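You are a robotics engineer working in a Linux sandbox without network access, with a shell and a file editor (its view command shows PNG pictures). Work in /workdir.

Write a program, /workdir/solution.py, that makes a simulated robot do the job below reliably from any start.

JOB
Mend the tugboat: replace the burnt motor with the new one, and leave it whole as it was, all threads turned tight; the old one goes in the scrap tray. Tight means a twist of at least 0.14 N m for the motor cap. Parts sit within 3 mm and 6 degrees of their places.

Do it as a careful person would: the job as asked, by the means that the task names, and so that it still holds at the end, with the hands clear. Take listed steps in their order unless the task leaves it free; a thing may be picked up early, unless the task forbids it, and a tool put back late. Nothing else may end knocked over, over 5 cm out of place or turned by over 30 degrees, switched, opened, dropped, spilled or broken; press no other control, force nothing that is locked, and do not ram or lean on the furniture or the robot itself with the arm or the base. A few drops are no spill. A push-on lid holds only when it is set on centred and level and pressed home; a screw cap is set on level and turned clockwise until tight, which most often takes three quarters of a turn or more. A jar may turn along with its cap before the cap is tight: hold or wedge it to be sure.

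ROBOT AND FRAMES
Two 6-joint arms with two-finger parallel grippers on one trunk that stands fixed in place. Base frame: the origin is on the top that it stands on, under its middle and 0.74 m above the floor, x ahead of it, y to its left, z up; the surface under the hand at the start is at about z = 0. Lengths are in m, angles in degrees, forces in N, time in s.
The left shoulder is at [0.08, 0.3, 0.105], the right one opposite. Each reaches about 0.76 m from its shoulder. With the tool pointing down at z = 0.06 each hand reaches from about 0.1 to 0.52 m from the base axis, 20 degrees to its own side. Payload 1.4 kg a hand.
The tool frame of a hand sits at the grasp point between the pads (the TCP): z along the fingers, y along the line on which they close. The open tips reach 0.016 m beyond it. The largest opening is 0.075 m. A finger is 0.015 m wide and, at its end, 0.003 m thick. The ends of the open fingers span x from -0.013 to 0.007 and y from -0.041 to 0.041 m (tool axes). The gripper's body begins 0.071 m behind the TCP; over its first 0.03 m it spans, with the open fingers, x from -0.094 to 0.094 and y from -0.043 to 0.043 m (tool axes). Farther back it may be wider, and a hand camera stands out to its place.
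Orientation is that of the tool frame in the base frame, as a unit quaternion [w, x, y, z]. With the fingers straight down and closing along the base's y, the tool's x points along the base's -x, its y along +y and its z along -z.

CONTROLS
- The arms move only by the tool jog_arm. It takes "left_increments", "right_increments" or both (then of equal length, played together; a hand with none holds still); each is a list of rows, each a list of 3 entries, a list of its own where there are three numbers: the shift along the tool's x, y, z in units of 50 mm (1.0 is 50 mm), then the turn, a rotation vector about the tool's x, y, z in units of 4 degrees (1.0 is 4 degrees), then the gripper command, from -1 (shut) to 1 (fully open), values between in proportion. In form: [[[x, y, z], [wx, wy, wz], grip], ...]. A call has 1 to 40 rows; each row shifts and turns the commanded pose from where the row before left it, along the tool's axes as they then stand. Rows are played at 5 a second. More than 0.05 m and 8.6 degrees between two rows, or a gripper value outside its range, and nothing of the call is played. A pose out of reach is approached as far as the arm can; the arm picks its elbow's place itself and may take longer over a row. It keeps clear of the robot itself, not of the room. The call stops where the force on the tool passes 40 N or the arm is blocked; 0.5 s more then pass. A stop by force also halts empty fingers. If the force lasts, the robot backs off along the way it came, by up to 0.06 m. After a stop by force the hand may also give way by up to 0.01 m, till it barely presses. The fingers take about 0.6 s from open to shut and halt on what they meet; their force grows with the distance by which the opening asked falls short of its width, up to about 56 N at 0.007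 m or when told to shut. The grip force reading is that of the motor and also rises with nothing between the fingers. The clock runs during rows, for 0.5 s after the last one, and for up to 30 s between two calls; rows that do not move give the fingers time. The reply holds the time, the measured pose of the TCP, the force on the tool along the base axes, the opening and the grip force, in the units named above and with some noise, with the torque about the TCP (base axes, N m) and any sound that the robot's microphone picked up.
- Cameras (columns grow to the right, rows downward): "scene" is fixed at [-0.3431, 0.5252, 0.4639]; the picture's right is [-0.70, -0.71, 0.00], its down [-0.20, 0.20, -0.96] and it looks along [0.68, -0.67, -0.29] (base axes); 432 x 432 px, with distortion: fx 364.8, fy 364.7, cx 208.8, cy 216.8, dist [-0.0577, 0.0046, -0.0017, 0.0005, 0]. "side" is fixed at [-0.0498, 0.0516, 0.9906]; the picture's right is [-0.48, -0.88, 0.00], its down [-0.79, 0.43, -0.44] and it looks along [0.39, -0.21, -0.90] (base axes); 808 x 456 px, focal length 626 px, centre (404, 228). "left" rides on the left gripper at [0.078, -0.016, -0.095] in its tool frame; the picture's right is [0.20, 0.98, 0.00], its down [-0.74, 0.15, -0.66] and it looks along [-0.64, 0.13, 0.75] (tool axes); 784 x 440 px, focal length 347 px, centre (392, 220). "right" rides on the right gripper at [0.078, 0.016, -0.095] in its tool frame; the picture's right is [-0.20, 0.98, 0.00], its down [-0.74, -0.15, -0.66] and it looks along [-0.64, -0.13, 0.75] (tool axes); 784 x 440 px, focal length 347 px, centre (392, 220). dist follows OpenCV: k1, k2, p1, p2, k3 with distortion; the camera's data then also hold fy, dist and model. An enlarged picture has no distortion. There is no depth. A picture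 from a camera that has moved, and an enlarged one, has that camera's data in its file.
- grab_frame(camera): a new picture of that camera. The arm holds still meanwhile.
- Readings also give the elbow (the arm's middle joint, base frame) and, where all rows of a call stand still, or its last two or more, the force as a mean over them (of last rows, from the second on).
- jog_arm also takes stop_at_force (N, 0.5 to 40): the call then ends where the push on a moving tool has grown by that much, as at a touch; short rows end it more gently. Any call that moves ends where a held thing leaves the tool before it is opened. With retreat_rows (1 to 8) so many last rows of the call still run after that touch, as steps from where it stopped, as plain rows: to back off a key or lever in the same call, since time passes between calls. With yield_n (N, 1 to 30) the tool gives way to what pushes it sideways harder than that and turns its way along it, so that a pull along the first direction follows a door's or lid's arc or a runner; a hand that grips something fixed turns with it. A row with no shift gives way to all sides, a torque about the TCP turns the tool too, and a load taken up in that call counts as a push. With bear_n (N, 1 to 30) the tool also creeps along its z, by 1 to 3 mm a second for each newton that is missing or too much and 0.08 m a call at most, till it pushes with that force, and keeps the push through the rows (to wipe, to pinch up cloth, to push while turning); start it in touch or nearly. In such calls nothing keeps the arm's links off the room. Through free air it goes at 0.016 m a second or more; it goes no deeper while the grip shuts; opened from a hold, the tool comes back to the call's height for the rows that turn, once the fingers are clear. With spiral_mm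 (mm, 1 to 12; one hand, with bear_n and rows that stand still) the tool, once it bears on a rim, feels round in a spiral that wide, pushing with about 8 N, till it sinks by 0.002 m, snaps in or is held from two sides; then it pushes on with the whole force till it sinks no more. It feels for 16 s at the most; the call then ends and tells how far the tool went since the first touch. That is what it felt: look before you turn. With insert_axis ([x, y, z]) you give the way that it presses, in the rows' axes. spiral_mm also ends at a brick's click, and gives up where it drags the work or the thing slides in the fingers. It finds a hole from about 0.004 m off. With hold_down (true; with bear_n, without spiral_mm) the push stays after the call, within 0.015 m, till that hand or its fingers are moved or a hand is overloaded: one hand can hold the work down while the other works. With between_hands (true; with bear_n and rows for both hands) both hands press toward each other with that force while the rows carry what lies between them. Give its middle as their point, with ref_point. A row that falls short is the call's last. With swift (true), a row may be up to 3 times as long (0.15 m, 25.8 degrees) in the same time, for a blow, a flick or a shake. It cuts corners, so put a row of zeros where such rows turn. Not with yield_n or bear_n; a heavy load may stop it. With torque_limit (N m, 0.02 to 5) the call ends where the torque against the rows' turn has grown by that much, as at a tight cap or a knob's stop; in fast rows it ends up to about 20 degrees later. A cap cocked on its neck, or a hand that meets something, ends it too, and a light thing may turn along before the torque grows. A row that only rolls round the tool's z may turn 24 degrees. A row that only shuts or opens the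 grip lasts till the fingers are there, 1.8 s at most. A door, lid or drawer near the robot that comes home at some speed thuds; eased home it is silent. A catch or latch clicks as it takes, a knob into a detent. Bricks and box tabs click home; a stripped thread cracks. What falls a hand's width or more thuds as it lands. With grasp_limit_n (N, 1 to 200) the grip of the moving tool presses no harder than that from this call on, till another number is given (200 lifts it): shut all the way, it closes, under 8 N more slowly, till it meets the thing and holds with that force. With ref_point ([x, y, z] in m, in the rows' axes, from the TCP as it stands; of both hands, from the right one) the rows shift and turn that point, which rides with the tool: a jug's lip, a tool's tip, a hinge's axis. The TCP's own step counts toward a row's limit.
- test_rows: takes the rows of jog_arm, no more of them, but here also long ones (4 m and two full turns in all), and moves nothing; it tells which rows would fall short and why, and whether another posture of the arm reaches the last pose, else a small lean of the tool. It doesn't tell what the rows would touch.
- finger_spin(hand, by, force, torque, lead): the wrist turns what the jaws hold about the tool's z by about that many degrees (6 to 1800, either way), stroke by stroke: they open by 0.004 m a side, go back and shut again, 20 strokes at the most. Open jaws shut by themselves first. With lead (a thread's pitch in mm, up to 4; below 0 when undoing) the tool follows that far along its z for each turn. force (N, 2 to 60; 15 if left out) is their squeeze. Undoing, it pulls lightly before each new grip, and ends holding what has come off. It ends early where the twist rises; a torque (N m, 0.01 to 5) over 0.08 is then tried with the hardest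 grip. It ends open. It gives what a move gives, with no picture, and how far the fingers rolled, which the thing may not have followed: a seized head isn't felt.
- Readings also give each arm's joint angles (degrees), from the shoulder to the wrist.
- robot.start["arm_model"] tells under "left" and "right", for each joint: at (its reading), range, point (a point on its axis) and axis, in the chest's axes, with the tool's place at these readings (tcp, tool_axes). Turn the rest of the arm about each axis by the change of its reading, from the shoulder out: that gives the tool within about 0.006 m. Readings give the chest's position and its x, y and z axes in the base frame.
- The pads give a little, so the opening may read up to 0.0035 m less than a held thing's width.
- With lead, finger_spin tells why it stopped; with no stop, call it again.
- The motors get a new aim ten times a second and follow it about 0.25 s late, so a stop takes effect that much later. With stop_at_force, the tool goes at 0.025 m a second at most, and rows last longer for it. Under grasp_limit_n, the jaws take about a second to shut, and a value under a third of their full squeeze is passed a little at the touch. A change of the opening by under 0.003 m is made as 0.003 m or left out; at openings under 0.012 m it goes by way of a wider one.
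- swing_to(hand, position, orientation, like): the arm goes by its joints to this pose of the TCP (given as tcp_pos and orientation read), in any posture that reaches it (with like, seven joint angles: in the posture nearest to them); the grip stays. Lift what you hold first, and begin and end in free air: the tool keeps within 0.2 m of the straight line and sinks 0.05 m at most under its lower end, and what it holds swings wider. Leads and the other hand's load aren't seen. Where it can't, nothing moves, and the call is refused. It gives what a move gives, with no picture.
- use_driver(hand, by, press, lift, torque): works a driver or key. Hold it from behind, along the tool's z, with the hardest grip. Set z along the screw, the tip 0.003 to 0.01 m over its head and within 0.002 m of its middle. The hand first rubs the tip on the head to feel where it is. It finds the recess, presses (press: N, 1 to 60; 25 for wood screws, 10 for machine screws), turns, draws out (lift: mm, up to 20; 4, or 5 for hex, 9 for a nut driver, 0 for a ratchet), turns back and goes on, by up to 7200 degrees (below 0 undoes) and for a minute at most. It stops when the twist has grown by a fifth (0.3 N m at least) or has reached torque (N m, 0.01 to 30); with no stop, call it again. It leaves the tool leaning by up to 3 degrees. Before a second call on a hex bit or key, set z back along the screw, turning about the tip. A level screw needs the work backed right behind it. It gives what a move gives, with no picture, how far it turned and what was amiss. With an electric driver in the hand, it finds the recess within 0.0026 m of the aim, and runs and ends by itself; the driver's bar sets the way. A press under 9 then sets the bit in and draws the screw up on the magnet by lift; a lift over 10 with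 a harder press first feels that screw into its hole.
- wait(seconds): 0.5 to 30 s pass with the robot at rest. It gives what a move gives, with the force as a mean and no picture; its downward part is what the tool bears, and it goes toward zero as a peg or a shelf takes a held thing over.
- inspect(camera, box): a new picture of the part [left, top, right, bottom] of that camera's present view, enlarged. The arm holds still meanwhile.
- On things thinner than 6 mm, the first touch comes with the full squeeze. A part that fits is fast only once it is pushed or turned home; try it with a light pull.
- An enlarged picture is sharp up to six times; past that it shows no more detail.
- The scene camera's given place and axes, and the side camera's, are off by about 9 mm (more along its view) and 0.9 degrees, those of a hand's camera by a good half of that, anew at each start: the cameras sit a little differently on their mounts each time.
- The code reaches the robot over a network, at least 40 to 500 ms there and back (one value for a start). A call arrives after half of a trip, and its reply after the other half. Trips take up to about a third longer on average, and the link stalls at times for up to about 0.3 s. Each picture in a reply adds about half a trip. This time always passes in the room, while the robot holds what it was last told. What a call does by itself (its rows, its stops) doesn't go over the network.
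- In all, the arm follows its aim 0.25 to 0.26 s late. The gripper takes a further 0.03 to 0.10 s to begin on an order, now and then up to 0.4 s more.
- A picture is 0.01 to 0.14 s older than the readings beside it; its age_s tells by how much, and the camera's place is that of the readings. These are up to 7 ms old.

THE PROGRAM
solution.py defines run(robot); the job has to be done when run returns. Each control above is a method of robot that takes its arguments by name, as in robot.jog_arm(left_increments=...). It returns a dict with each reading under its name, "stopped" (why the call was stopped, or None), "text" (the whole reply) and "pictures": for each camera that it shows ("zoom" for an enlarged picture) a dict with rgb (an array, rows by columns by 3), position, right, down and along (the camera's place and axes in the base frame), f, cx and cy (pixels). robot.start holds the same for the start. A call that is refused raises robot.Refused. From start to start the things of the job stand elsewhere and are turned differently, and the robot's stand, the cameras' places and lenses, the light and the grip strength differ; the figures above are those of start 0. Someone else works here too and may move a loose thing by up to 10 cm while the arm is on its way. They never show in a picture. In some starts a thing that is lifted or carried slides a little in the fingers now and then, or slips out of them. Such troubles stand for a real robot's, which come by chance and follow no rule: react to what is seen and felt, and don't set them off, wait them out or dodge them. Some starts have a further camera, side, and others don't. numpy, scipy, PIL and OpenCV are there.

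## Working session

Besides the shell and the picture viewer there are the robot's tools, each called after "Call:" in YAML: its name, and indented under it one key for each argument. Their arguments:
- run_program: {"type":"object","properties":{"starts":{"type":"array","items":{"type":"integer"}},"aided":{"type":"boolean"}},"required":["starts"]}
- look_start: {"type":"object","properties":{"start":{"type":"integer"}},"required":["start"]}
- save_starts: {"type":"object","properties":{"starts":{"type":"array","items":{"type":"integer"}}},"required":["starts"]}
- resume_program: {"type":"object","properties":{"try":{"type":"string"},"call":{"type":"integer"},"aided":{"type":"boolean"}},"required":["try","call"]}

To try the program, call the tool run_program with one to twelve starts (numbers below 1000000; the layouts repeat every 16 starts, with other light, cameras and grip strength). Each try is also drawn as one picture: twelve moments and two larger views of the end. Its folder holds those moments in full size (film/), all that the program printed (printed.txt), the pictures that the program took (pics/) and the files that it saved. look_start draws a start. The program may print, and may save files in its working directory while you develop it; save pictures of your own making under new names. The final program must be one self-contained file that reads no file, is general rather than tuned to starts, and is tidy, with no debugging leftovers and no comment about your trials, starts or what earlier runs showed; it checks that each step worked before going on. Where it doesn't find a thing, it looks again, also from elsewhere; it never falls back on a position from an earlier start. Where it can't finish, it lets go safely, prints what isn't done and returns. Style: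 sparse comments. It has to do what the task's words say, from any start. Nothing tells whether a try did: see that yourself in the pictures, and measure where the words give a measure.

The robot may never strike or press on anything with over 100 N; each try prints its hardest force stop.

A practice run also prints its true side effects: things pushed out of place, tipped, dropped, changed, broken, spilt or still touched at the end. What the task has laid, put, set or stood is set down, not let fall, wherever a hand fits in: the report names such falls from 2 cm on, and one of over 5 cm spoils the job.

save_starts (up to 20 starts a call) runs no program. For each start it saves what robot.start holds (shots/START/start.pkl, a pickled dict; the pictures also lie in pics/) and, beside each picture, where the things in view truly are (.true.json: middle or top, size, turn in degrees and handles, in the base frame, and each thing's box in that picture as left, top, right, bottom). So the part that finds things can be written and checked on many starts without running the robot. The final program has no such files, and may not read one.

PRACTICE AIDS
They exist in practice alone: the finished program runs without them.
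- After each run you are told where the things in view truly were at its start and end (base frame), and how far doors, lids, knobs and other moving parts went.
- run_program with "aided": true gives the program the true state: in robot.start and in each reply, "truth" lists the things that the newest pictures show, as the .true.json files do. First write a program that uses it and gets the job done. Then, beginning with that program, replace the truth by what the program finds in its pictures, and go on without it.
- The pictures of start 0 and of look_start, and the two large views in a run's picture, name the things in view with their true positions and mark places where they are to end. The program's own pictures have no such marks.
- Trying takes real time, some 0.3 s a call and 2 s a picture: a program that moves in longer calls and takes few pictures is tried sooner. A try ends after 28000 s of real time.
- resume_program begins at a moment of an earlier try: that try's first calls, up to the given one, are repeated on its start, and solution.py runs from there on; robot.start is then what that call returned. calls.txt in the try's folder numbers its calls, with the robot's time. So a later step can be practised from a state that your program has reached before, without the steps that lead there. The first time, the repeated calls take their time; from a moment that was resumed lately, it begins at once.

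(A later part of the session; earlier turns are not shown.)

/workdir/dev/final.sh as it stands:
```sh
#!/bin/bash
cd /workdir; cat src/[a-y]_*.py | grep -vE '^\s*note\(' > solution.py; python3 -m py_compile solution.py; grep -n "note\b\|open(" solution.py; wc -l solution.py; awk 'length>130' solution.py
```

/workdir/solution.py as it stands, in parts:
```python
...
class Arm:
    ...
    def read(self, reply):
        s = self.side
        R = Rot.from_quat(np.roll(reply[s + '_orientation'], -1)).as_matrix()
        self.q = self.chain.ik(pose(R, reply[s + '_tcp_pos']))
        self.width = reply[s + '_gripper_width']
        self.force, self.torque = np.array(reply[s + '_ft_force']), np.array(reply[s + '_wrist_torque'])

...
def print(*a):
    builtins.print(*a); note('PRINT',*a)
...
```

```bash
cd /workdir; cat src/f_sight.py src/g_plan.py
```

```text
# Seeing

class Sight:
    """Where the things are. One Kalman filter holds the doubt about each arm's lasting and passing
    joint offsets, about the boat's pose and about the loose thing that is being looked at."""
    OFFSETS, DRIFT = [1.2, 0.8, 0.8, 2.2, 1.5, 2.5], 0.5
    IN_HAND = np.array([0.003, 0.0006, 0.003, 0.015, 0.1, 0.015])
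    IN_SEAT = np.array([0.0007, 0.0007, 0.004, 0.02, 0.02, 0.01])
    ASKEW = np.array([0.004, 0.004, 0.004, 0.12, 0.12, 0.12])

    def __init__(self, robot):
        self.robot = robot
        self.arms = [Arm(robot, 'right'), Arm(robot, 'left')]
        self.tray = Thing('tray', tray_model(), 0.001, SPINS[:12])
        self.boat, self.cabin, self.cap = Boat(), Cabin(), Cap()
        self.old, self.new = Motor('burnt motor', (0.35, 0.2, 0.12), BROWN), Motor('new motor', ANY, CREAM)
        self.things = [self.boat, self.tray, self.cabin, self.cap, self.old, self.new]
        self.doubt = np.diag(np.square((self.OFFSETS + [self.DRIFT] * 6) * 2 + [0] * 12))
        self.chart, self.fixtures, self.clutter = Chart(), [], []

    def bodies(self, *but):
        known = [(s, t.T) for t in self.things if t not in but and t.local is not None for s in t.bulk]
        return known + [(s, self.boat.T @ T) for s, T in self.fixtures]

    def picture(self, arm, thing=None, T=None):
        """A picture from the hand, enlarged round a small thing (at its pose or at T)."""
        half = 392
        if thing not in (None, self.boat):
            P = apply(inv(arm.camera) @ (thing.T if T is None else T), thing.middle)
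            half = float(np.clip(347 * (1.9 * thing.radius + 0.02) / max(P[2], 0.05), 66, 392))
        if half > 250:
            reply = self.robot.grab_frame(camera=arm.side)
        else:
            size = np.array([half, half * 440 / 784])
            middle = np.clip(P[:2] / P[2] * 347 + [392, 220], size, [784, 440] - size)
            reply = self.robot.inspect(camera=arm.side, box=np.r_[middle - size, middle + size].tolist())
        picture = next(iter(reply['pictures'].values()))
        self.wander(arm)
        view = View(np.float32(picture['rgb']) * arm.gain, picture['f'], np.array([picture['cx'], picture['cy']]) - 0.5)
        return self.blocked(view, arm, thing)

    def blocked(self, view, arm, *but):
        if self.boat in but and self.boat.model is not self.boat.hull:
            but += (self.cabin,)
        view.blocks = [(s, inv(arm.eye)) for s in hand_model(arm.width, 1.0)]
        view.blocks += [(s, inv(arm.camera) @ T) for s, T in self.bodies(*but)]
        return view

    def wander(self, arm):
        """The passing offsets fade as the posture changes."""
        kept = np.exp(-norm((arm.q - arm.looked_from) * [1, 1, 1, 1, 1, 0.3]) / 40)
        i = 12 * self.arms.index(arm) + np.arange(6, 12)
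        self.doubt[i] *= kept
        self.doubt[:, i] *= kept
        self.doubt[i, i] += self.DRIFT ** 2 * (1 - kept ** 2) + 0.1 ** 2
        arm.drift, arm.looked_from = arm.drift * kept, arm.q

    def calibrate(self, arm, view):
        """Finds the camera's mount from the open fingers, and its exposure from the brightest things."""
        arm.glimpses.append(view.img)
        gain = np.float32(0.85 / np.percentile(view.img, 90, axis=(0, 1)))
        fingers = View(np.max(arm.glimpses, 0) * gain, view.f, view.c)
        spread = np.diag([0.005 ** 2] * 3 + [0.006 ** 2] * 3)
        fit = Fit(fingers, hand_model(arm.width), inv(arm.eye), spread, STEEL, inv(arm.eye), (20, 16, 12, 8, 5, 3, 2))
        note('eye', arm.side, round(fit.share, 2), fit.count, untwist(inv(arm.eye), fit.T) * 1e3)
        if fit.share > 0.5:
            arm.eye, arm.gain, arm.glimpses = inv(fit.T), arm.gain * gain, []
        return View(view.img * gain, view.f, view.c)

    @staticmethod
    def refine(view, thing, guess, spread):
        """Fits a thing's model, from coarse to fine, searching as far as the spread calls for."""
        scale = view.f / max(apply(guess, thing.middle)[2], 0.05)
        coarse, start = view.shrunk(scale * thing.grain), guess
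        J = jacobian(lambda x: twist(guess, x) @ shift(*thing.middle), 6)[:3]
        reach = min(2.2 * np.sqrt(np.linalg.eigvalsh(J @ spread @ J.T)[-1]), 0.04) * scale * coarse.f / view.f
        if reach > 5:
            start = slide(coarse, thing.model, guess, thing.ground, min(reach, 44))[1]
        fit = Fit(coarse, thing.model, guess, spread, thing.ground, start, (6, 4, 3))
        return Fit(view.shrunk(scale * thing.grain / 2), thing.model, guess, spread, thing.ground, fit.T, (4, 3, 2))

    def sight(self, arm, view, thing, T, loose=0.0):
        """Fits a thing that rests within about loose of T. The fit's accept() makes it known."""
        first, slot = 12 * self.arms.index(arm), 24 if thing is self.boat else 30
        doubt, mine = self.doubt.copy(), slice(slot, slot + 6)
        if loose:
            level = 1e-4 if thing is self.boat else 0.001
            doubt[mine] = doubt[:, mine] = 0
            spin = 1e-4 if thing.round and abs(T[2, 2]) > 0.9 else min(25 * loose, 0.2)
            doubt[mine, mine] = np.diag(np.square([loose, loose, level, 8 * level, 8 * level, spin]))
        q = arm.q + arm.bias + arm.drift
        pick = np.zeros((12, 36))
        pick[:6, first:first + 12], pick[6:, mine] = np.tile(np.eye(6), 2), np.eye(6)

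        def moved(x):
            return pose(rotv(x[9:]) @ T[:3, :3], T[:3, 3] + x[6:9])

        def seen(x):
            return inv(arm.chain.fk(q + x[:6]) @ arm.eye) @ moved(x)

        def accept():
            gain, x = doubt @ J.T @ np.linalg.inv(spread), np.zeros(36)
            for _ in range(3):
                x += gain @ untwist(seen(pick @ x), fit.T)
            note('see', thing.name, round(fit.share, 2), fit.count, (untwist(seen(np.zeros(12)), fit.T) * 1e3).round(1))
            self.doubt = doubt - gain @ (spread - fit.spread) @ gain.T
            self.doubt = (self.doubt + self.doubt.T) / 2
            for other, (bias, drift) in zip(self.arms, x[:24].reshape(2, 2, 6)):
                other.bias, other.drift = other.bias + bias, other.drift + drift
            if self.boat.local is not None:
                change = pose(rotv(x[27:30]), self.boat.T[:3, 3] + x[24:27]) @ pose(p=-self.boat.T[:3, 3])
                for other in self.things:
                    if other.on is None and other.local is not None:
                        other.local = change @ other.local
            thing.put(moved(pick @ x))
            arm.sighted |= thing is self.boat

        J = jacobian(seen, 12) @ pick
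        spread = J @ doubt @ J.T
        fit = self.refine(view, thing, seen(np.zeros(12)), spread)
        fit.accept = accept
        return fit

    def see(self, arm, thing, loose=0.0, view=None):
        """Looks at a resting thing where it is thought to be; tells whether it is there."""
        view = self.blocked(view, arm, thing) if view else self.picture(arm, thing)
        fit = self.sight(arm, view, thing, thing.T, loose)
        if fit.share < 0.5 or fit.count < (40 if arm.sighted else 150):
            note('unseen', thing.name, round(fit.share, 2), fit.count)
            return False
        fit.accept()
        return True

    def shifted(self, arm, view, part, T, pivot, sigma):
        """Fits a part that may have moved from T by about sigma, along and about the pivot's axes."""
        J = jacobian(lambda x: twist(pivot, x) @ inv(pivot) @ T, 6) * sigma
        return self.refine(view, part, inv(arm.camera) @ T, J @ J.T)

    def measure(self, arm, part, view=None):
        """Measures how a part sits in the hand or on the boat; tells whether it is there."""
        view = self.blocked(view, arm, part) if view else self.picture(arm, part)
        held = part.on is arm
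        pivot = arm.T if held else part.T
        sigma = self.IN_HAND if held else self.IN_SEAT if part.straight else self.ASKEW
        fit = self.shifted(arm, view, part, part.T, pivot, sigma)
        if held and fit.share < 0.55:
            turned = arm.T @ pose(ry(np.arange(-36, 37, 12))) @ part.local
            fits = [self.shifted(arm, view, part, T, pivot, sigma * [2, 1, 2, 1, 1, 1]) for T in turned]
            fit = max([fit] + [f for f in fits if f.share > 0.6], key=lambda f: f.share)
        note('measure', part.name, round(fit.share, 2), fit.count, (untwist(pivot, arm.camera @ fit.T @ inv(part.T) @ pivot) * 1e3).round(1))
        if fit.share > 0.55 and fit.count >= 30:
            part.put(arm.camera @ fit.T, part.on)
        return fit.share > 0.4 and (held or fit.whole)

    @staticmethod
    def matches(view, camera, thing, poses, reach):
        """Resting poses shifted onto the picture's edges, each with its score, the best first."""
        found = []
        for T in poses:
            score, turned = slide(view, thing.model, inv(camera) @ T, thing.ground, reach)
            middle, ray = apply(T, thing.middle), apply(camera @ turned, thing.middle) - camera[:3, 3]
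            found.append((score, pose(p=camera[:3, 3] + ray * (middle[2] - camera[2, 3]) / ray[2] - middle) @ T))
        return sorted(found, key=lambda f: -f[0])

    def search_seat(self, arm, part):
        """Looks for a part that has fallen back onto its seat, straight or askew; tells whether it was found."""
        seat, middle = self.boat.T @ part.seat, shift(*part.middle)
        turns = [rz(a) @ ry(tilt) for a in range(0, 360, 30) for tilt in (20, 45, 75)] if part.round else rz([-20, 20])
        poses = [seat, *(seat @ shift(z=part.rim) @ middle @ pose(np.r_[[np.eye(3)], turns]) @ inv(middle))]
        view = self.picture(arm, part, seat)
        coarse = view.shrunk(view.f / norm(arm.camera[:3, 3] - seat[:3, 3]) * part.grain * 1.5)
        slid = [slide(coarse, part.model, inv(arm.camera) @ T, ANY, 16) for T in poses]
        poses = poses[:2] + [arm.camera @ T for _, T in sorted(slid, key=lambda s: -s[0])[:6]]
        fit = max((self.shifted(arm, view, part, T, T @ middle, self.ASKEW) for T in poses), key=lambda f: f.share * f.whole)
        note('seat?', part.name, round(fit.share, 2), fit.count, (untwist(seat, arm.camera @ fit.T) * 1e3).round())
        if fit.whole and fit.share > 0.62 and fit.count > 40:
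            part.put(arm.camera @ fit.T, self.boat)
        return part.local is not None

    def search(self, arm, view, thing):
        """Looks for a thing anywhere on the table in a picture; tells whether it was found."""
        camera, view = arm.camera, self.blocked(view, arm, thing, self.tray if thing is self.old else None)
        size, marks, found = 0.024 * view.f / camera[2, 3], apply(thing.rests, thing.mark), []
        for uv in small_blobs(view, size) if thing.hue is None else coloured_blobs(view, size, thing.hue):
            ray = camera[:3, :3] @ view.rays(uv)
            places = camera[:3, 3] + ray * (marks[:, 2:] - camera[2, 3]) / min(ray[2], -0.2)
            near = self.boat.local is None or norm(places[0] - self.boat.place) < 0.42
            free = all(norm(places[0] - np.array(a)) > 0.75 * radius for a, _, radius in GUARDED)
            if near and free and norm(places[0]) < 0.65 and len(found) < 10:
                found.append(self.matches(view, camera, thing, pose(p=places - marks) @ thing.rests, 0.7 * size))
        found.sort(key=lambda f: -f[0][0])
        note('search', thing.name, [(round(f[0][0], 2), (f[0][1][:2, 3] * 1e3).round()) for f in found])
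        for tries in found[:3]:
            close = view
            if thing is not self.boat:
                close = self.picture(arm, thing, tries[0][1])
                coarse = close.shrunk(close.f / camera[2, 3] * thing.grain * 1.5)
                tries = self.matches(coarse, arm.camera, thing, [T for _, T in tries], 14)
            fit = max((self.sight(arm, close, thing, T, 0.02) for _, T in tries[:4]), key=lambda f: f.share)
            note('try', thing.name, round(fit.share, 2), fit.count)
            share, count = 0.62 if thing in (self.cap, self.old) else 0.7, 150 if thing is self.boat else 45
            if fit.share > share and fit.count > count and thing.resembles(close, fit.T):
                fit.accept()
                return True
        return False


class Chart:
    """The mat as the pictures show it, on a grid in the boat's frame."""
    CELL = 0.002

    def __init__(self):
        self.x, self.y = np.meshgrid(np.arange(-0.3, 0.3, self.CELL), np.arange(-0.2, 0.22, self.CELL))
        self.points = np.stack([self.x, self.y, 0 * self.x], -1)
        self.seen, self.bare = np.zeros((2,) + self.x.shape, bool)

    def add(self, view, T):
        uv = view.pixels(apply(T, self.points))
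        seen = view.inside(uv) & (view.sample(uv, view.hidden(3)) == 0)
        near = seen & (abs(self.x) < 0.15) & (abs(self.y + 0.02) < 0.09)
        if near.sum() > 500:
            colour = np.log(view.sample(uv) + 0.02)
            colour = (colour - np.median(colour[near], 0)) @ OPPONENT
            self.seen |= seen
            self.bare |= seen & (abs(colour[..., 0]) < 0.6) & (norm(colour[..., 1:], axis=-1) < 0.13)

    def shows(self, place):
        return self.seen[norm(self.points - place, axis=-1) < 0.06].mean() > 0.6

    def leaflets(self):
        """The leaflet stands where the mat ends behind the boat. The room on both sides is kept clear too."""
        strip = (self.y > 0.06) & (abs(self.x) < 0.22) & self.seen
        worth, best = np.where(self.bare[strip], 1, -4), (0, 0, 0.085)
        for yaw in range(-15, 16):
            depth = (self.points[strip] @ rz(yaw))[:, 1]
            sums, feet = np.histogram(depth, 160, (0.02, 0.18), weights=worth)
            best = max(best, (sums.cumsum().max(), yaw, max(feet[sums.cumsum().argmax() + 1], 0.08)))
        T = pose(rz(best[1])) @ shift(y=best[2])
        bare = cv2.erode(self.bare.astype(np.uint8), np.ones((7, 7), np.uint8)) > 0
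        beyond = apply(inv(T), self.points[bare])
        beyond = beyond[beyond[:, 1] > 0.005, 0]
        left, right = beyond[beyond < -0.04].max(initial=-0.4), beyond[beyond > 0.04].min(initial=0.4)
        return [(leaflet_model(1000 * left, 1000 * right), T), (leaflet_model(-900, -370), shift(y=0.12)),
                (leaflet_model(370, 900), shift(y=0.12)), (Solid(box(500, 900, -900, 900, 0, 900)), np.eye(4))]

    def clutter(self, boat, known):
        """Low bodies for what lies on the mat besides the known things."""
        mask = self.seen & ~self.bare & (abs(self.x) < 0.23) & (abs(self.y + 0.035) < 0.11)
        for thing in known:
            mask &= norm(self.points - apply(inv(boat.T), thing.place), axis=-1) > thing.radius + 0.004
        mask = cv2.morphologyEx(mask.astype(np.uint8), cv2.MORPH_OPEN, np.ones((7, 7), np.uint8))
        outlines, _ = cv2.findContours(mask, cv2.RETR_EXTERNAL, cv2.CHAIN_APPROX_SIMPLE)
        corners = [(cv2.boxPoints(cv2.minAreaRect(o)) * self.CELL + self.points[0, 0, :2]) * 1000 for o in outlines]
        note('clutter', [c.round().tolist() for c in corners])
        return [(Solid(prism(c, 0, 14)), np.eye(4)) for c in corners]

    def spots(self):
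        """Places on the mat, and how far it is bare round each."""
        closed = cv2.morphologyEx(self.bare.astype(np.uint8), cv2.MORPH_CLOSE, np.ones((3, 3), np.uint8))
        room = cv2.distanceTransform(closed, cv2.DIST_L2, 5) * self.CELL
        return self.points[::5, ::5].reshape(-1, 3), room[::5, ::5].ravel()


# Planning

def off_segment(P, a, b):
    d = np.subtract(b, a)
    along = np.clip(((P - a) * d).sum(-1, keepdims=True) / (d * d).sum(-1, keepdims=True), 0, 1)
    return norm(P - a - along * d, axis=-1)


def joint_line(a, b):
    """Joint angles from a to b, one for each row."""
    return np.linspace(a, b, int(np.max(abs(b - a) / [3, 3, 4, 6, 7, 8])) + 2)[1:]


class Planner(Sight):
    """Chooses arms, grasps, places and ways that keep clear of everything known."""
    PARK = np.array([0, -30, 105, 82, 90, 0])

    def __init__(self, robot):
        super().__init__(robot)
        self.busy, self.dice = None, np.random.default_rng(0)

    def gaps(self, arm, q, width, *but):
        """Room round each ball of the hand and each corner of its load, in each posture."""
        balls = hand_balls(width, arm.eye)
        balls[:, 3] += 0.0005 + 0.03 * norm(balls[:, :3], axis=1)
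        if arm.load and arm.load not in but:
            balls = np.r_[balls, np.pad(apply(arm.load.local, arm.load.corners), ((0, 0), (0, 1)))]
        bones = arm.chain.bones(q)[:, :, None]
        P = np.concatenate([apply(arm.fk(q), balls[:, :3]), bones[:, 2]], 1)
        other = self.arms[arm is self.arms[0]]
        idle = other.posture(self.PARK) if other is self.busy else other.q
        limbs = [other.chain.base, *other.chain.bones(idle), other.fk(idle)[:3, 3]]
        rods = TRUNK + [(arm.chain.base, bones[:, 0], 0.045), (bones[:, 0], bones[:, 1], 0.04)]
        guarded = GUARDED + [(a, b, 0.095) for a, b in zip(limbs, limbs[1:])]
        room = P[..., 2]
        for a, b, radius in rods:
            room = np.minimum(room, off_segment(P, a, b) - radius)
        for solid, T in self.bodies(arm.load, *but):
            normals, offsets = solid.placed(T)
            room = np.minimum(room, np.max([P @ n + d for n, d in zip(normals, offsets)], 0))
        radii = np.r_[balls[:, 3], 0.05]
        guard = np.min([off_segment(P, a, b) - radius for a, b, radius in guarded], 0) - radii
        return np.minimum(room - radii, np.maximum(guard, 0.1 * guard))

    def costs(self, arm, part, poses, grasps):
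        """How awkward each grasp is for each pose of a part; infinite where it cannot be done."""
        G = poses[:, None] @ grasps
        cost, ok = np.full(G.shape[:2], np.inf), abs(G[..., 2, 1]) < 0.12
        q = arm.ik(shift(z=np.array([0, part.rise]))[:, None] @ G[ok])
        room = arm.chain.room(q).min(0)
        ok[ok], q, room = room > 2.5, q[:, room > 2.5], room[room > 2.5]
        gaps = np.minimum(*[self.gaps(arm, at, part.opening, part) for at in q])
        awkward = 6 / room + np.maximum(55 - q[0, :, 2], 0) / 25 + np.maximum(abs(q[0, :, 0]) - 50, 0) / 15 + 1 + G[ok][:, 2, 2]
        awkward += sum(3 * np.exp(-(norm(q[0] - at, axis=-1) / 25) ** 2) for at in arm.barred)
        tight = 0.25 * np.exp(-gaps / 0.007).sum(-1) + 4000 * np.maximum(-gaps.min(-1), 0)
        cost[ok] = np.where(gaps.min(-1) > -0.002, awkward + tight, np.inf)
        return cost + part.drawbacks(grasps, arm.eye)

    def ease(self, arm, part, poses):
        """Like costs, for the best of the poses that look alike."""
        cost = self.costs(arm, part, part.alike(poses), part.grasps)
        return cost.reshape(len(poses), -1, len(part.grasps)).min(1)

    def spots(self, part, rests, count):
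        """Resting poses on bare mat, away from the well and the other things, the best first."""
        places, room = self.chart.spots()
        places = apply(self.boat.T, places) * [1, 1, 0]
        others = [t for t in self.things if t is not part and t.local is not None and t.on is None]
        worth = sum(np.minimum(norm(places - t.place * [1, 1, 0], axis=1), 0.16 if t in (self.boat, self.new) else 0.12)
                    for t in others)
        for thing in others:
            room = np.minimum(room, thing.clearance(places))
        room = room - norm(part.corners[:, :2], axis=1).max()
        worth = (worth + 4 * np.minimum(room, 0.02)) * (room > 0.003)
        chosen = []
        for i in np.argsort(-worth):
            if worth[i] > 0 and len(chosen) < count and all(norm(places[i] - places[j]) > 0.04 for j in chosen):
                chosen.append(i)
        if not chosen:
            raise Trouble(f'there is no room for the {part.name}')
        poses = (pose(p=places[chosen])[:, None] @ rests).reshape(-1, 4, 4)
        return poses, np.repeat(25 * (worth.max() - worth[chosen]), len(rests))

    def choose(self, part, targets, extra):
        """The arm and tool pose that take a part to one of the targets most easily. If none can,
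        the part first goes to a place from which another grasp can; that place is then the target."""
        arms = [arm for arm in self.arms if arm.sighted]
        here = part.alike(part.T[None])
        take = np.array([self.costs(arm, part, here, part.grasps) + 0.3 * (arm is not self.busy) for arm in arms])
        give = np.array([(self.ease(arm, part, targets) + extra[:, None]).min(0, initial=np.inf) for arm in arms])
        total = take + give[:, None]
        if total.min() > 7:
            stops, detour = self.spots(part, part.rests, 10)
            ease = np.array([self.ease(arm, part, stops) for arm in arms])
            detour = detour + (ease + give[:, None]).min((0, 2)) + 3 + 3 * (stops[:, 2, 2] > 0.5)
            relay = take + (ease + detour[:, None]).min(1, initial=np.inf)[:, None]
            if relay.min() < total.min():
                total, targets, extra = relay, stops, detour
        if total.min() == np.inf:
            raise Mishap(f'no grasp was found for the {part.name}')
        a, spin, grasp = np.unravel_index(total.argmin(), total.shape)
        note('choose', part.name, arms[a].side, spin, grasp, round(total.min(), 1), round(take[a, spin, grasp], 1), len(targets))
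        return arms[a], here[spin] @ part.grasps[grasp], targets, extra

    def target(self, arm, targets, extra):
        """The pose, among the targets, in which the held part is set down most easily."""
        part = arm.load
        poses, grasp = part.alike(targets), inv(part.local)
        cost = self.costs(arm, part, poses, grasp[None])[:, 0] + np.repeat(extra, len(poses) // len(targets))
        cost += np.nan_to_num(abs(arm.ik(poses @ grasp) - arm.q).max(-1)) / 150
        note('target', part.name, round(cost.min(), 1), poses[cost.argmin(), :3, 3] * 1e3)
        return poses[cost.argmin()] if cost.min() < np.inf else None

    def stroke(self):
        """The arm, grasp and run of angles that turn the cap most easily."""
        angles, best = np.arange(0, 720, 5), (np.inf,)
        for arm in [arm for arm in self.arms if arm.sighted]:
            cost = self.costs(arm, self.cap, self.boat.T @ pose(rz(angles[:72])) @ Cap.seat, self.cap.grasps[:7])
            for grasp, column in zip(self.cap.grasps, np.tile(cost.T, 2)):
                for n in range(5, 41):
                    means = np.lib.stride_tricks.sliding_window_view(column, n).mean(1)
                    i = means.argmin()
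                    total = means[i] + 120 / n + 0.3 * (arm is not self.busy)
                    if total < best[0]:
                        best = total, arm, grasp, angles[i:i + n]
        if best[0] == np.inf:
            raise Trouble('the cap is out of reach')
        note('stroke', round(best[0], 1), best[1].side, np.degrees(np.arcsin(-best[2][0, 2])).round(), best[3][[0, -1]])
        return best[1:]

    def lookout(self, arm, place):
        """How poorly the best of many high postures shows a place, and that posture."""
        q = arm.posture(self.dice.uniform([-25, -40, 70, 50, 40, -115], [50, 10, 115, 90, 140, 115], (8000, 6)))
        camera = arm.fk(q) @ arm.eye
        P, ray = apply(inv(camera), place), place - camera[:, :3, 3]
        off = norm(P[:, :2] / np.maximum(P[:, 2:], 0.01) - [0, -0.27], axis=1) + abs(q - arm.q).max(1) / 1000
        off += 0.3 * norm(ray[:, :2], axis=1) / abs(ray[:, 2]) + np.maximum(0.3 + ray[:, 2], 0) * 3
        best = np.argsort(off + 9 * (arm.chain.room(q) < 3))[:100]
        off = off[best] + 9 * (self.gaps(arm, q[best], arm.width).min(-1) < 0.03)
        return off.min(), q[best[off.argmin()]]

    def route(self, arm, goal, strays=0):
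        """Joint angles that lead to the goal, by way of raised or folded postures where need be."""
        nodes = [arm.q, goal]
        for q in nodes[:2] + [(arm.q + goal) / 2]:
            near = [q + np.r_[0, k * (self.PARK - q)[1:4], 0, 0] for k in (0.3, 0.6, 1)]
            near += [q - [0, lift, 0, 0, 0, 0] for lift in (6, 13, 25) if q[1] - lift > -50]
            near += [*arm.ik(shift(z=[0.03, 0.07]) @ arm.fk(q))]
            near += [*self.dice.normal(q - [0, 8, 0, 0, 0, 0], [10, 10, 10, 20, 20, 25], (strays, 6))]
            nodes += [at for at in near if arm.chain.room(at) > 2 and self.gaps(arm, at[None], arm.width).min() > 0.008]
        floor = min(self.gaps(arm, np.array(nodes[:2]), arm.width).min() - 0.002, 0.004)
        cost = np.zeros((len(nodes),) * 2)
        for i, j in zip(*np.triu_indices(len(nodes), 1)):
            gaps = self.gaps(arm, joint_line(nodes[i], nodes[j]), arm.width).min(-1)
            cost[i, j] = (gaps.min() > floor) * (2 + (1 + 12 * np.maximum(1 - gaps / 0.03, 0) ** 2).sum())
            if j == 1 and gaps.min() > 0.025:
                break
        towards, i, path = shortest_path(cost, directed=False, indices=1, return_predecessors=True)[1], 0, []
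        if towards[0] < 0 and strays:
            raise Mishap('no clear way was found')
        if towards[0] < 0:
            return self.route(arm, goal, 12)
        while i != 1:
            path, i = path + list(joint_line(nodes[i], nodes[towards[i]])), towards[i]
        return path
```

```bash
cd /workdir; cat src/h_job.py; cat dev/x_lib.py
```

```text
# Moving and finding

class Worker(Planner):
    """Moves the arms, finds things, and takes and sets down parts."""
    ROUND_BOAT = [(0, -0.12, 0), (0.18, -0.05, 0), (-0.18, -0.05, 0), (0, 0.07, 0), (0.15, -0.24, 0), (-0.15, -0.24, 0),
                  (0.3, 0, 0), (-0.3, 0, 0)]

    def go(self, arm, goal):
        if self.busy not in (None, arm):
            self.go(self.busy, self.busy.posture(self.PARK))
        self.busy = arm
        if arm.chain.room(goal) < 0:
            raise Mishap('a pose is out of reach')
        arm.follow(self.route(arm, goal))

    def scan(self, arm, q):
        """Looks from a high posture for the boat, the free mat and whatever is missing."""
        try:
            self.go(arm, q)
        except Mishap as mishap:
            return print(f'A look was left out: {mishap}.')
        view = self.picture(arm)
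        if arm.glimpses:
            view = self.calibrate(arm, view)
        if arm.glimpses:
            return
        first = self.boat.local is None
        if (self.search(arm, view, self.boat) if first else self.see(arm, self.boat, view=view)) and not arm.load:
            for part in (self.old, self.cap, self.cabin) * first:
                part.put(self.boat.T @ part.seat, self.boat)
            self.fixtures = []
            self.chart.add(self.blocked(view, arm), inv(arm.camera) @ self.boat.T)
            self.fixtures = self.chart.leaflets() + self.clutter
        for thing in self.things:
            if thing.local is None and arm.sighted and not self.search(arm, view, thing):
                if thing.last is not None and norm((thing.last - self.boat.place)[:2]) < 0.06:
                    self.search_seat(arm, thing)

    def survey(self):
        for arm in self.arms:
            arm.glimpses.append(self.picture(arm).img)
            arm.follow(joint_line(arm.q, arm.posture(self.PARK)))
            arm.glimpses.append(self.picture(arm).img)
        for swivel in (6, 28, 45):
            for arm in self.arms:
                if arm.glimpses or self.boat.local is None:
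                    self.scan(arm, arm.posture([swivel, -20, 104, 81, 46, 106]))
        if self.boat.local is None:
            raise Trouble('the boat was not found')
        for arm in self.arms * 2:
            if not arm.sighted:
                self.look(self.boat.place * [1, 1, 0], [arm])
        for place in self.ROUND_BOAT[:3]:
            if not self.chart.shows(place):
                self.look(apply(self.boat.T, place))
        self.find(self.tray)
        self.find(self.new)
        self.clutter = self.chart.clutter(self.boat, [self.tray, self.new])
        self.fixtures = self.chart.leaflets() + self.clutter
        note('leaflet', self.fixtures[0][1][:2, 3] * 1e3, self.fixtures[0][0].v[[0, -1], 0])

    def look(self, place, arms=None):
        """Scans from the best lookout of any hand that is free to go there."""
        arms = arms or ([self.busy] if self.busy.load else [arm for arm in self.arms if arm.sighted])
        views = [self.lookout(arm, place) for arm in arms]
        best = np.argmin([off + 0.1 * (arm is not self.busy) for arm, (off, _) in zip(arms, views)])
        note('look', place, arms[best].side, round(views[best][0], 2), views[best][1].round())
        if views[best][0] < 1:
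            self.scan(arms[best], views[best][1])

    def find(self, thing):
        """Looks for a missing thing where it last was, then all round the boat."""
        places = ([] if thing.last is None else [thing.last * [1, 1, 0]]) + list(apply(self.boat.T, self.ROUND_BOAT))
        for place in places * 2:
            if thing.local is None:
                self.look(place)
        if thing.local is None:
            raise Trouble(f'the {thing.name} was not found')

    def watch(self, arm, thing, loose=0.003):
        """Looks at a thing from close by, and stops the step if it is not where it was."""
        before = thing.T
        if thing.on is not None and not self.see(arm, self.boat):
            raise Mishap('the boat could not be made out')
        there = self.see(arm, thing, loose) if thing.on is None else self.measure(arm, thing)
        if not there and thing.on is not arm:
            thing.lose()
        if not there or thing.on is None and np.greater(gap(before, thing.T), (0.015, 12)).any():
            raise Mishap(f'the {thing.name} is not where it was')

    def check_room(self, arm, part, tool):
        if self.gaps(arm, arm.ik(tool)[None], part.opening, part).min() < -0.004:
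            raise Mishap(f'the hand has no room at the {part.name}')

    def steer(self, arm, thing, tool, tolerance, tries=10):
        """Brings the tool to the pose tool(), which each look at the thing corrects."""
        for limit in tolerance * 1.08 ** np.arange(tries):
            self.check_room(arm, thing, tool())
            arm.land(tool())
            if gap(arm.T, tool())[0] > (0.005 if arm.force[2] > 7 else 0.016):
                raise Mishap('something is in the way')
            self.watch(arm, thing)
            miss = (tool() @ inv(arm.T) - np.eye(4)) @ np.r_[thing.place, 1]
            note('steer', thing.name, miss[:3] * 1e3, round(gap(arm.T, tool())[1], 1))
            if norm(miss[:3] * [1, 1, 0.7]) < limit and gap(arm.T, tool())[1] < 1000 * limit + 0.5:
                break

    def reach(self, arm, part, grasp):
        """Brings the open fingers down round a part."""
        def tool(height):
            return lambda: shift(z=height) @ self.upright(part) @ grasp

        arm.fingers(part.opening)
        self.go(arm, arm.ik(tool(part.rise)()))
        self.watch(arm, part, 0.012)
        self.steer(arm, part, tool(part.rise - 0.012), 0.003, 3)
        self.steer(arm, part, tool(0), 0.0014)

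    def upright(self, part):
        """A part's pose; over its seat, without the little lean that measuring it leaves."""
        if part.on is not self.boat or not part.straight:
            return part.T
        return self.boat.T @ pose(rz(heading(part.local[:3, 0])), part.local[:3, 3])

    def clasp(self, arm, part):
        arm.fingers(0, part.force)
        note('clasp', part.name, arm.width, round(part.width(arm.T), 4))
        if not -0.006 < arm.width - part.width(arm.T) < 0.002:
            self.let_go(arm, part)
            raise Mishap(f'the fingers missed the {part.name}')

    def lift(self, arm, part, grasp):
        above = shift(z=part.rise) @ self.upright(part) @ grasp
        arm.load, part.on, part.local, self.boat.model = part, arm, inv(grasp), self.boat.hull
        arm.line(above, 0.006, free=False)
        if abs(arm.T[2, 3] - above[2, 3]) > 0.015:
            self.let_go(arm, part, self.boat)
            raise Mishap(f'the {part.name} did not come up')

    def let_go(self, arm, part, on=None):
        if arm.load:
            arm.load = None
            part.put(part.T, on)
        arm.fingers(part.opening)
        self.raise_hand(arm, part.rise)

    @staticmethod
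    def raise_hand(arm, height):
        path = arm.ik(between(arm.T, shift(z=height) @ arm.T, 0.008)[1:])
        arm.follow(path[np.cumprod(arm.chain.room(path) > -1) > 0])

    def set_down(self, arm, T, tray=None):
        """Lowers the held part until it bears on the table or the tray, and checks that it stays."""
        part = arm.load
        self.go(arm, arm.ik(shift(z=part.rise) @ T @ inv(part.local)))
        if tray:
            within = inv(tray.T) @ T
            self.watch(arm, tray, 0.012)
            T = tray.T @ within
        else:
            self.see(arm, self.boat)
        self.measure(arm, part)
        arm.line(shift(z=0.007) @ T @ inv(part.local))
        for depth in (0.005, 0.01, 0.015):
            arm.line(shift(z=-depth) @ T @ inv(part.local), 0.004, free=False)
            if part.T[2, 3] - T[2, 3] + depth > 0.0035:
                break
        note('set', part.name, untwist(T, part.T) * 1e3, arm.force)
        T = pose(T[:3, :3], [*part.T[:2, 3], T[2, 3]])
        self.let_go(arm, part)
        part.put(T)
        self.watch(arm, part, 0.005)


# The job

class Job(Worker):
    snapped = False

    def insert(self, arm, T):
        """Lowers the held part into its seat. Where it lands on the rim, the next try aims off by that much;
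        where it catches in the mouth, it gets a straight push."""
        part, seat, trim = arm.load, inv(self.boat.T) @ T, np.zeros(2)

        def tool(height, offset=(0, 0)):
            return lambda: self.boat.T @ shift(*offset, height) @ seat @ inv(part.local)

        self.go(arm, arm.ik(tool(part.rise)()))
        self.watch(arm, part)
        self.steer(arm, part, tool(part.rise - 0.008), 0.003, 3)
        self.steer(arm, part, tool(part.rim + 0.004), 0.002, 2)
        inside = part.rim - 0.0026
        for attempt in range(12):
            self.check_room(arm, part, tool(0)())
            if part.height > part.rim - 0.0007 or attempt:
                arm.land(tool(part.rim - 0.004, trim + self.dice.normal(0, 0.0001 * attempt, 2))(), free=False)
                self.watch(arm, part)
            miss = apply(inv(self.boat.T), part.T[:3, 3])[:2]
            note('insert', part.name, trim * 1e3, miss * 1e3, round(part.height * 1e3, 1), arm.force)
            if inside < part.height < part.rim - 0.0005:
                arm.send([arm.bearing(arm.q, force) for force in (3, 5, 7, 9)], 2)
                self.watch(arm, part)
                note('insert', part.name, 'pressed', round(part.height * 1e3, 1), arm.force)
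            if part.height < inside:
                arm.line(shift(z=min(part.sunk - 0.006 - part.height, -0.002)) @ arm.T, 0.004, free=False)
                self.watch(arm, part)
                note('insert', part.name, 'lowered', round(part.height * 1e3, 1), arm.force)
                if part.height < max(part.sunk, part.rim - 0.004):
                    break
            trim = trim - np.clip(miss, -0.003, 0.003) * max(0.3, 0.7 / (attempt + 1))
        else:
            raise Mishap(f'the {part.name} would not go in')
        if part is self.cabin:
            self.snap(arm)
        self.let_go(arm, part, self.boat)
        part.local = seat @ shift(z=min(part.height, part.sunk))
        self.watch(arm, part)
        note('seated', part.name, untwist(seat, part.local) * 1e3)
        if not self.holds(self.boat, part):
            raise Mishap(f'the {part.name} is not in its seat')

    def snap(self, arm):
        """Presses the cabin until it is heard to snap home."""
        q, arm.heard = arm.q, ''
        for force in range(14, 44, 4):
            stopped = arm.send([arm.bearing(q, force)], 2)
            note('press', force, arm.force, arm.torque, arm.heard)
            if 'snap' in arm.heard or stopped or norm(arm.force) > 33:
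                break
        arm.send([arm.q], 1)
        self.snapped = 'snap' in arm.heard
        if not self.snapped:
            raise Mishap('the cabin did not snap home')

    def holds(self, where, part):
        """Whether a part is in the boat, in the tray, or (for None) on the table."""
        if where is self.boat:
            return part.on is where and part.straight and part.height < part.sunk and (part is not self.cabin or self.snapped)
        return part.on is None and (where is None or (abs(apply(inv(where.T), part.place)[:2]) < [0.046, 0.036]).all())

    def targets(self, part, where):
        if where is None:
            return self.spots(part, UPRIGHT if part.round else SPINS, 10)
        self.find(where)
        poses = part.seat[None] if where is self.boat else shift(z=0.004) @ part.rests
        return where.T @ poses, 1 - poses[:, 2, 2]

    def carry(self, part, where):
        """Takes a part one leg of the way to where it belongs; tells whether it was there already."""
        if self.holds(where, part):
            return True
        arm = part.on
        final = targets, extra = self.targets(part, where)
        if arm not in self.arms:
            arm, tool, targets, extra = self.choose(part, *final)
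            grasp = inv(part.T) @ tool
            self.reach(arm, part, grasp)
            self.clasp(arm, part)
            self.lift(arm, part, grasp)
        T = self.target(arm, targets, extra) if self.measure(arm, part) else None
        if T is None:
            self.put_aside(arm)
        elif targets is final[0] and where is self.boat:
            self.insert(arm, T)
        else:
            self.set_down(arm, T, where if targets is final[0] else None)
        return False

    def put_aside(self, arm):
        T = self.target(arm, *self.spots(arm.load, arm.load.rests, 10))
        if T is None:
            raise Trouble(f'no place was found for the {arm.load.name}')
        self.set_down(arm, T)

    def turn(self, sense):
        """Turns the cap stroke by stroke: off (1) until it can be lifted, or on (-1) until it stops
        and the fingers slide round it, which takes well over the twist that is asked. Tells whether it is down."""
        cap, (arm, grasp, angles) = self.cap, self.stroke()
        angles = angles[::sense]
        climb = (angles - angles[0]) / 360 * cap.PITCH

        def tool(angle, height):
            return self.boat.T @ pose(rz(angle), shift(z=height)[..., :3, 3]) @ cap.seat @ grasp

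        cap.local, hard = pose(rz(angles[0]), cap.local[:3, 3]), 0
        self.reach(arm, cap, grasp)
        for _ in range(int(1.6 * cap.THREAD / abs(climb[-1])) + 2):
            height = np.clip(cap.height, 0, cap.THREAD)
            self.clasp(arm, cap)
            for piece in np.array_split(np.arange(len(angles)), 1 if sense > 0 else len(angles) // 7 + 1):
                arm.follow(arm.ik(tool(angles[piece], height + climb[piece] + 0.002 * sense)), free=False)
                angle, end = angles[piece[-1]], np.clip(height + climb[piece[-1]], 0, cap.THREAD)
                hard = hard + 1 + (arm.torque[2] > 0.45) if sense < 0 and arm.torque[2] > 0.3 else 0
                note('stroked', sense, angle, round(cap.height * 1e3, 1), arm.torque, arm.force, (untwist(tool(angle, end), arm.T)[:3] * 1e3).round(1))
                if hard > 1:
                    break
            if sense > 0 and end > cap.THREAD - 0.0015:
                arm.line(tool(angle, end + 0.011), 0.004, free=False)
                rose = arm.T[2, 3] - tool(angle, end)[2, 3]
                note('pulled', rose * 1e3, arm.force)
                if rose > 0.005:
                    cap.local = pose(rz(angle)) @ cap.seat @ shift(z=end)
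                    self.lift(arm, cap, grasp)
                    return False
            cap.local = pose(rz(angles[0])) @ cap.seat @ shift(z=end)
            if hard > 1:
                self.let_go(arm, cap)
                self.watch(arm, cap)
                note('seated', 'cap', cap.height * 1e3)
                return cap.height < 0.003
            arm.line(tool(angle, end), free=False)
            arm.fingers(cap.opening)
            arm.follow(arm.ik(tool(angles[::-2], end)))
            self.steer(arm, cap, lambda: tool(angles[0], np.clip(cap.height, 0, cap.THREAD)), 0.0014)
        raise Mishap('the cap did not come off' if sense > 0 else 'the cap did not get tight')

    def take_cap_off(self):
        if self.cap.on is self.boat and self.cap.straight:
            self.turn(1)
        return self.carry(self.cap, None)

    def screw_cap_on(self):
        """A cap that jams on its way down is taken off, to be set on anew."""
        return self.carry(self.cap, self.boat) and (self.turn(-1) or self.turn(1))

    def persist(self, part, action):
        """Repeats an action, finding its part again where need be, until it tells that it is done."""
        for _ in range(14):
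            try:
                self.find(part)
                if action():
                    return
            except Mishap as mishap:
                print(f'Trying again: {mishap}.')
                self.busy.barred.append(self.busy.q)
                if not self.busy.load:
                    self.busy.fingers(part.opening)
                self.raise_hand(self.busy, part.rise)
        raise Trouble(f'the {part.name} gave too much trouble')

    def bring(self, part, where):
        self.persist(part, lambda: self.carry(part, where))

    def leave(self):
        """Sets down what is still held and takes the hand away."""
        if self.busy and self.busy.load:
            self.put_aside(self.busy)
        if self.busy:
            self.go(self.busy, self.busy.posture(self.PARK))

    def steps(self):
        return [('find the boat, the tray and the new motor', self.survey),
                ('take the cabin off', lambda: self.bring(self.cabin, None)),
                ('take the cap off', lambda: self.persist(self.cap, self.take_cap_off)),
                ('put the burnt motor in the tray', lambda: self.bring(self.old, self.tray)),
                ('put the new motor in', lambda: self.bring(self.new, self.boat)),
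                ('screw the cap on tight', lambda: self.persist(self.cap, self.screw_cap_on)),
                ('put the cabin back', lambda: self.bring(self.cabin, self.boat))]


def run(robot):
    job = Job(robot)
    left = job.steps()
    try:
        while left:
            note('STEP', left[0][0])
            left[0][1]()
            left.pop(0)
        print('The tugboat is mended.')
    except (Trouble, robot.Refused) as trouble:
        print(f'Stopped: {trouble}. Not done: ' + '; '.join(name for name, _ in left) + '.')
    try:
        job.leave()
    except (Trouble, robot.Refused) as trouble:
        print(f'The hands could not be taken away: {trouble}.')


import pickle, time, builtins, traceback, warnings, copy
np.set_printoptions(precision=2,suppress=True,linewidth=220,legacy='1.25')
_f=open('out.txt','w'); _G=None
def note(*a,keep=None):
    if a and isinstance(a[0],str) and a[0] in('seated','stroked','insert','set','clasp','measure') and _G.truth:
        key='cap' if a[0]=='stroked' else a[1]; t=[v for k,v in _G.truth.items() if key in k]
        if t: a+=('TRUE',t[0]['n'],t[0].get('centre'),t[0].get('tilt'),t[0].get('foot_top_z'))
    if keep is None: builtins.print(f'[{_G.n}]' if _G else '',*a,file=_f,flush=True)
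    if a and a[0]=='STEP': _G.save(a[1])
def print(*a):
    builtins.print(*a); note('PRINT',*a)
class Spy:
    def __init__(s, robot):
        s.robot=robot; s.start=dict(robot.start); s.Refused=robot.Refused; s.log=[]; s.n=0; s.job=None; s.truth={}; s.t0=time.time()
    def state(s):
        j=s.job; ix=lambda o: None if o is None else (j.things+j.arms).index(o)
        return dict(arms=[{k:(ix(v) if k=='load' else copy.copy(v)) for k,v in a.__dict__.items() if k not in('robot','chain','glimpses')} for a in j.arms],
            things=[(ix(t.on),t.local,t.last) for t in j.things],doubt=j.doubt.copy(),open=j.boat.model is j.boat.hull,busy=ix(j.busy),fixtures=[(f.v,T) for f,T in j.fixtures])
    def save(s,name):
        pickle.dump(dict(s.state(),seen=s.job.chart.seen,bare=s.job.chart.bare,step=name,model=s.start['arm_model']),open(f'state{s.n}.pkl','wb'))
        note('real',round(time.time()-s.t0),'cpu',round(time.process_time()))
    def __getattr__(s,name):
        def call(**kw):
            t=time.time(); r=getattr(s.robot,name)(**kw); s.n+=1
            d={k:v for k,v in r.items() if k!='pictures'}
            d['pictures']={c:{k:v for k,v in p.items() if k!='rgb'} for c,p in (r.get('pictures') or {}).items()}
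            s.log.append(dict(n=s.n,name=name,kw=kw,r=d,real=time.time()-t,state=s.state() if d['pictures'] and s.job else None))
            for t in r.get('truth') or []: s.truth[t['name']]=dict(t,n=s.n)
            if 'left_tcp_pos' in r:
                extra=[l for l in r['text'].split('\n') if not l.startswith(('left_','right_','chest','time','right joints','left joints'))]
                if r['stopped'] or 'heard' in r['text'] or 'short' in r['text']: note('  robot:',' | '.join(extra)[:300])
            return r
        return call
def restore(j,d):
    every=j.things+j.arms; at=lambda i: None if i is None else every[i]
    for a,x in zip(j.arms,d['arms']): a.__dict__.update(x); a.load=at(x['load'])
    for t,(on,local,last) in zip(j.things,d['things']): t.on,t.local,t.last=at(on),local,last
    j.doubt,j.busy,j.fixtures=d['doubt'],at(d['busy']),[(Solid(v*1000),T) for v,T in d['fixtures']]
    j.boat.model=j.boat.hull if d.get('open',j.cabin.on is not j.boat or j.old.on is not j.boat) else Boat().model
    if 'seen' in d: j.chart.seen,j.chart.bare=d['seen'],d['bare']
_run,_Job=run,Job
class Job(_Job):
    def __init__(s,g):
        d=pickle.load(open('/workdir/runs/'+RESUME,'rb')) if RESUME else None
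        if d: g.start['arm_model']=d['model']; g.start['pictures']=pickle.load(open('/workdir/shots/1/start.pkl','rb'))['pictures']
        super().__init__(g); g.job=s; s.first=None
        if d: restore(s,d); s.first=d['step']
    def steps(s):
        L=super().steps(); names=[n for n,_ in L]
        return L[names.index(s.first) if s.first else 0:LAST]
def run(robot):
    global _G
    g=_G=Spy(robot)
    try: _run(g)
    except Exception: print(traceback.format_exc())
    g.save('end'); pickle.dump(g.log,open('log.pkl','wb'))
```

```bash
cd /workdir; dev/final.sh; python3 -m pyflakes solution.py 2>&1 | head; python3 - <<'E'
import ast,collections
src=open('solution.py').read(); t=ast.parse(src)
# unused locals
for f in ast.walk(t):
    if isinstance(f,ast.FunctionDef):
        st=collections.Counter(); ld=collections.Counter()
        for n in ast.walk(f):
            if isinstance(n,ast.Name): (st if isinstance(n.ctx,ast.Store) else ld)[n.id]+=1
        for a in f.args.args:
            if a.arg not in ld and a.arg!='self': print('arg',f.name,a.arg)
        for k in st:
            if k not in ld and k!='_': print('local',f.name,k)
names=collections.Counter()
for n in ast.walk(t):
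    if isinstance(n,ast.Name) and isinstance(n.ctx,ast.Load): names[n.id]+=1
    if isinstance(n,ast.Attribute) and isinstance(n.ctx,ast.Load): names[n.attr]+=1
for n in ast.walk(t):
    if isinstance(n,(ast.FunctionDef,ast.ClassDef)) and n.name not in names and not n.name.startswith('__'): print('def',n.name)
    if isinstance(n,ast.Name) and isinstance(n.ctx,ast.Store) and n.id not in names and n.id!='_': print('name',n.id)
    if isinstance(n,ast.Attribute) and isinstance(n.ctx,ast.Store) and n.attr not in names: print('attr',n.attr)
E
grep -n "#" solution.py | head -30
```

```text
1513 solution.py
python3.13: No module named pyflakes
arg resembles view
arg resembles T
arg drawbacks grasps
arg drawbacks eye
arg drawbacks eye
def run
17:# Geometry
170:# Arms
286:# Pictures
480:# Models
591:# Things
734:# Seeing
989:# Planning
1153:# Moving and finding
1322:# The job
```

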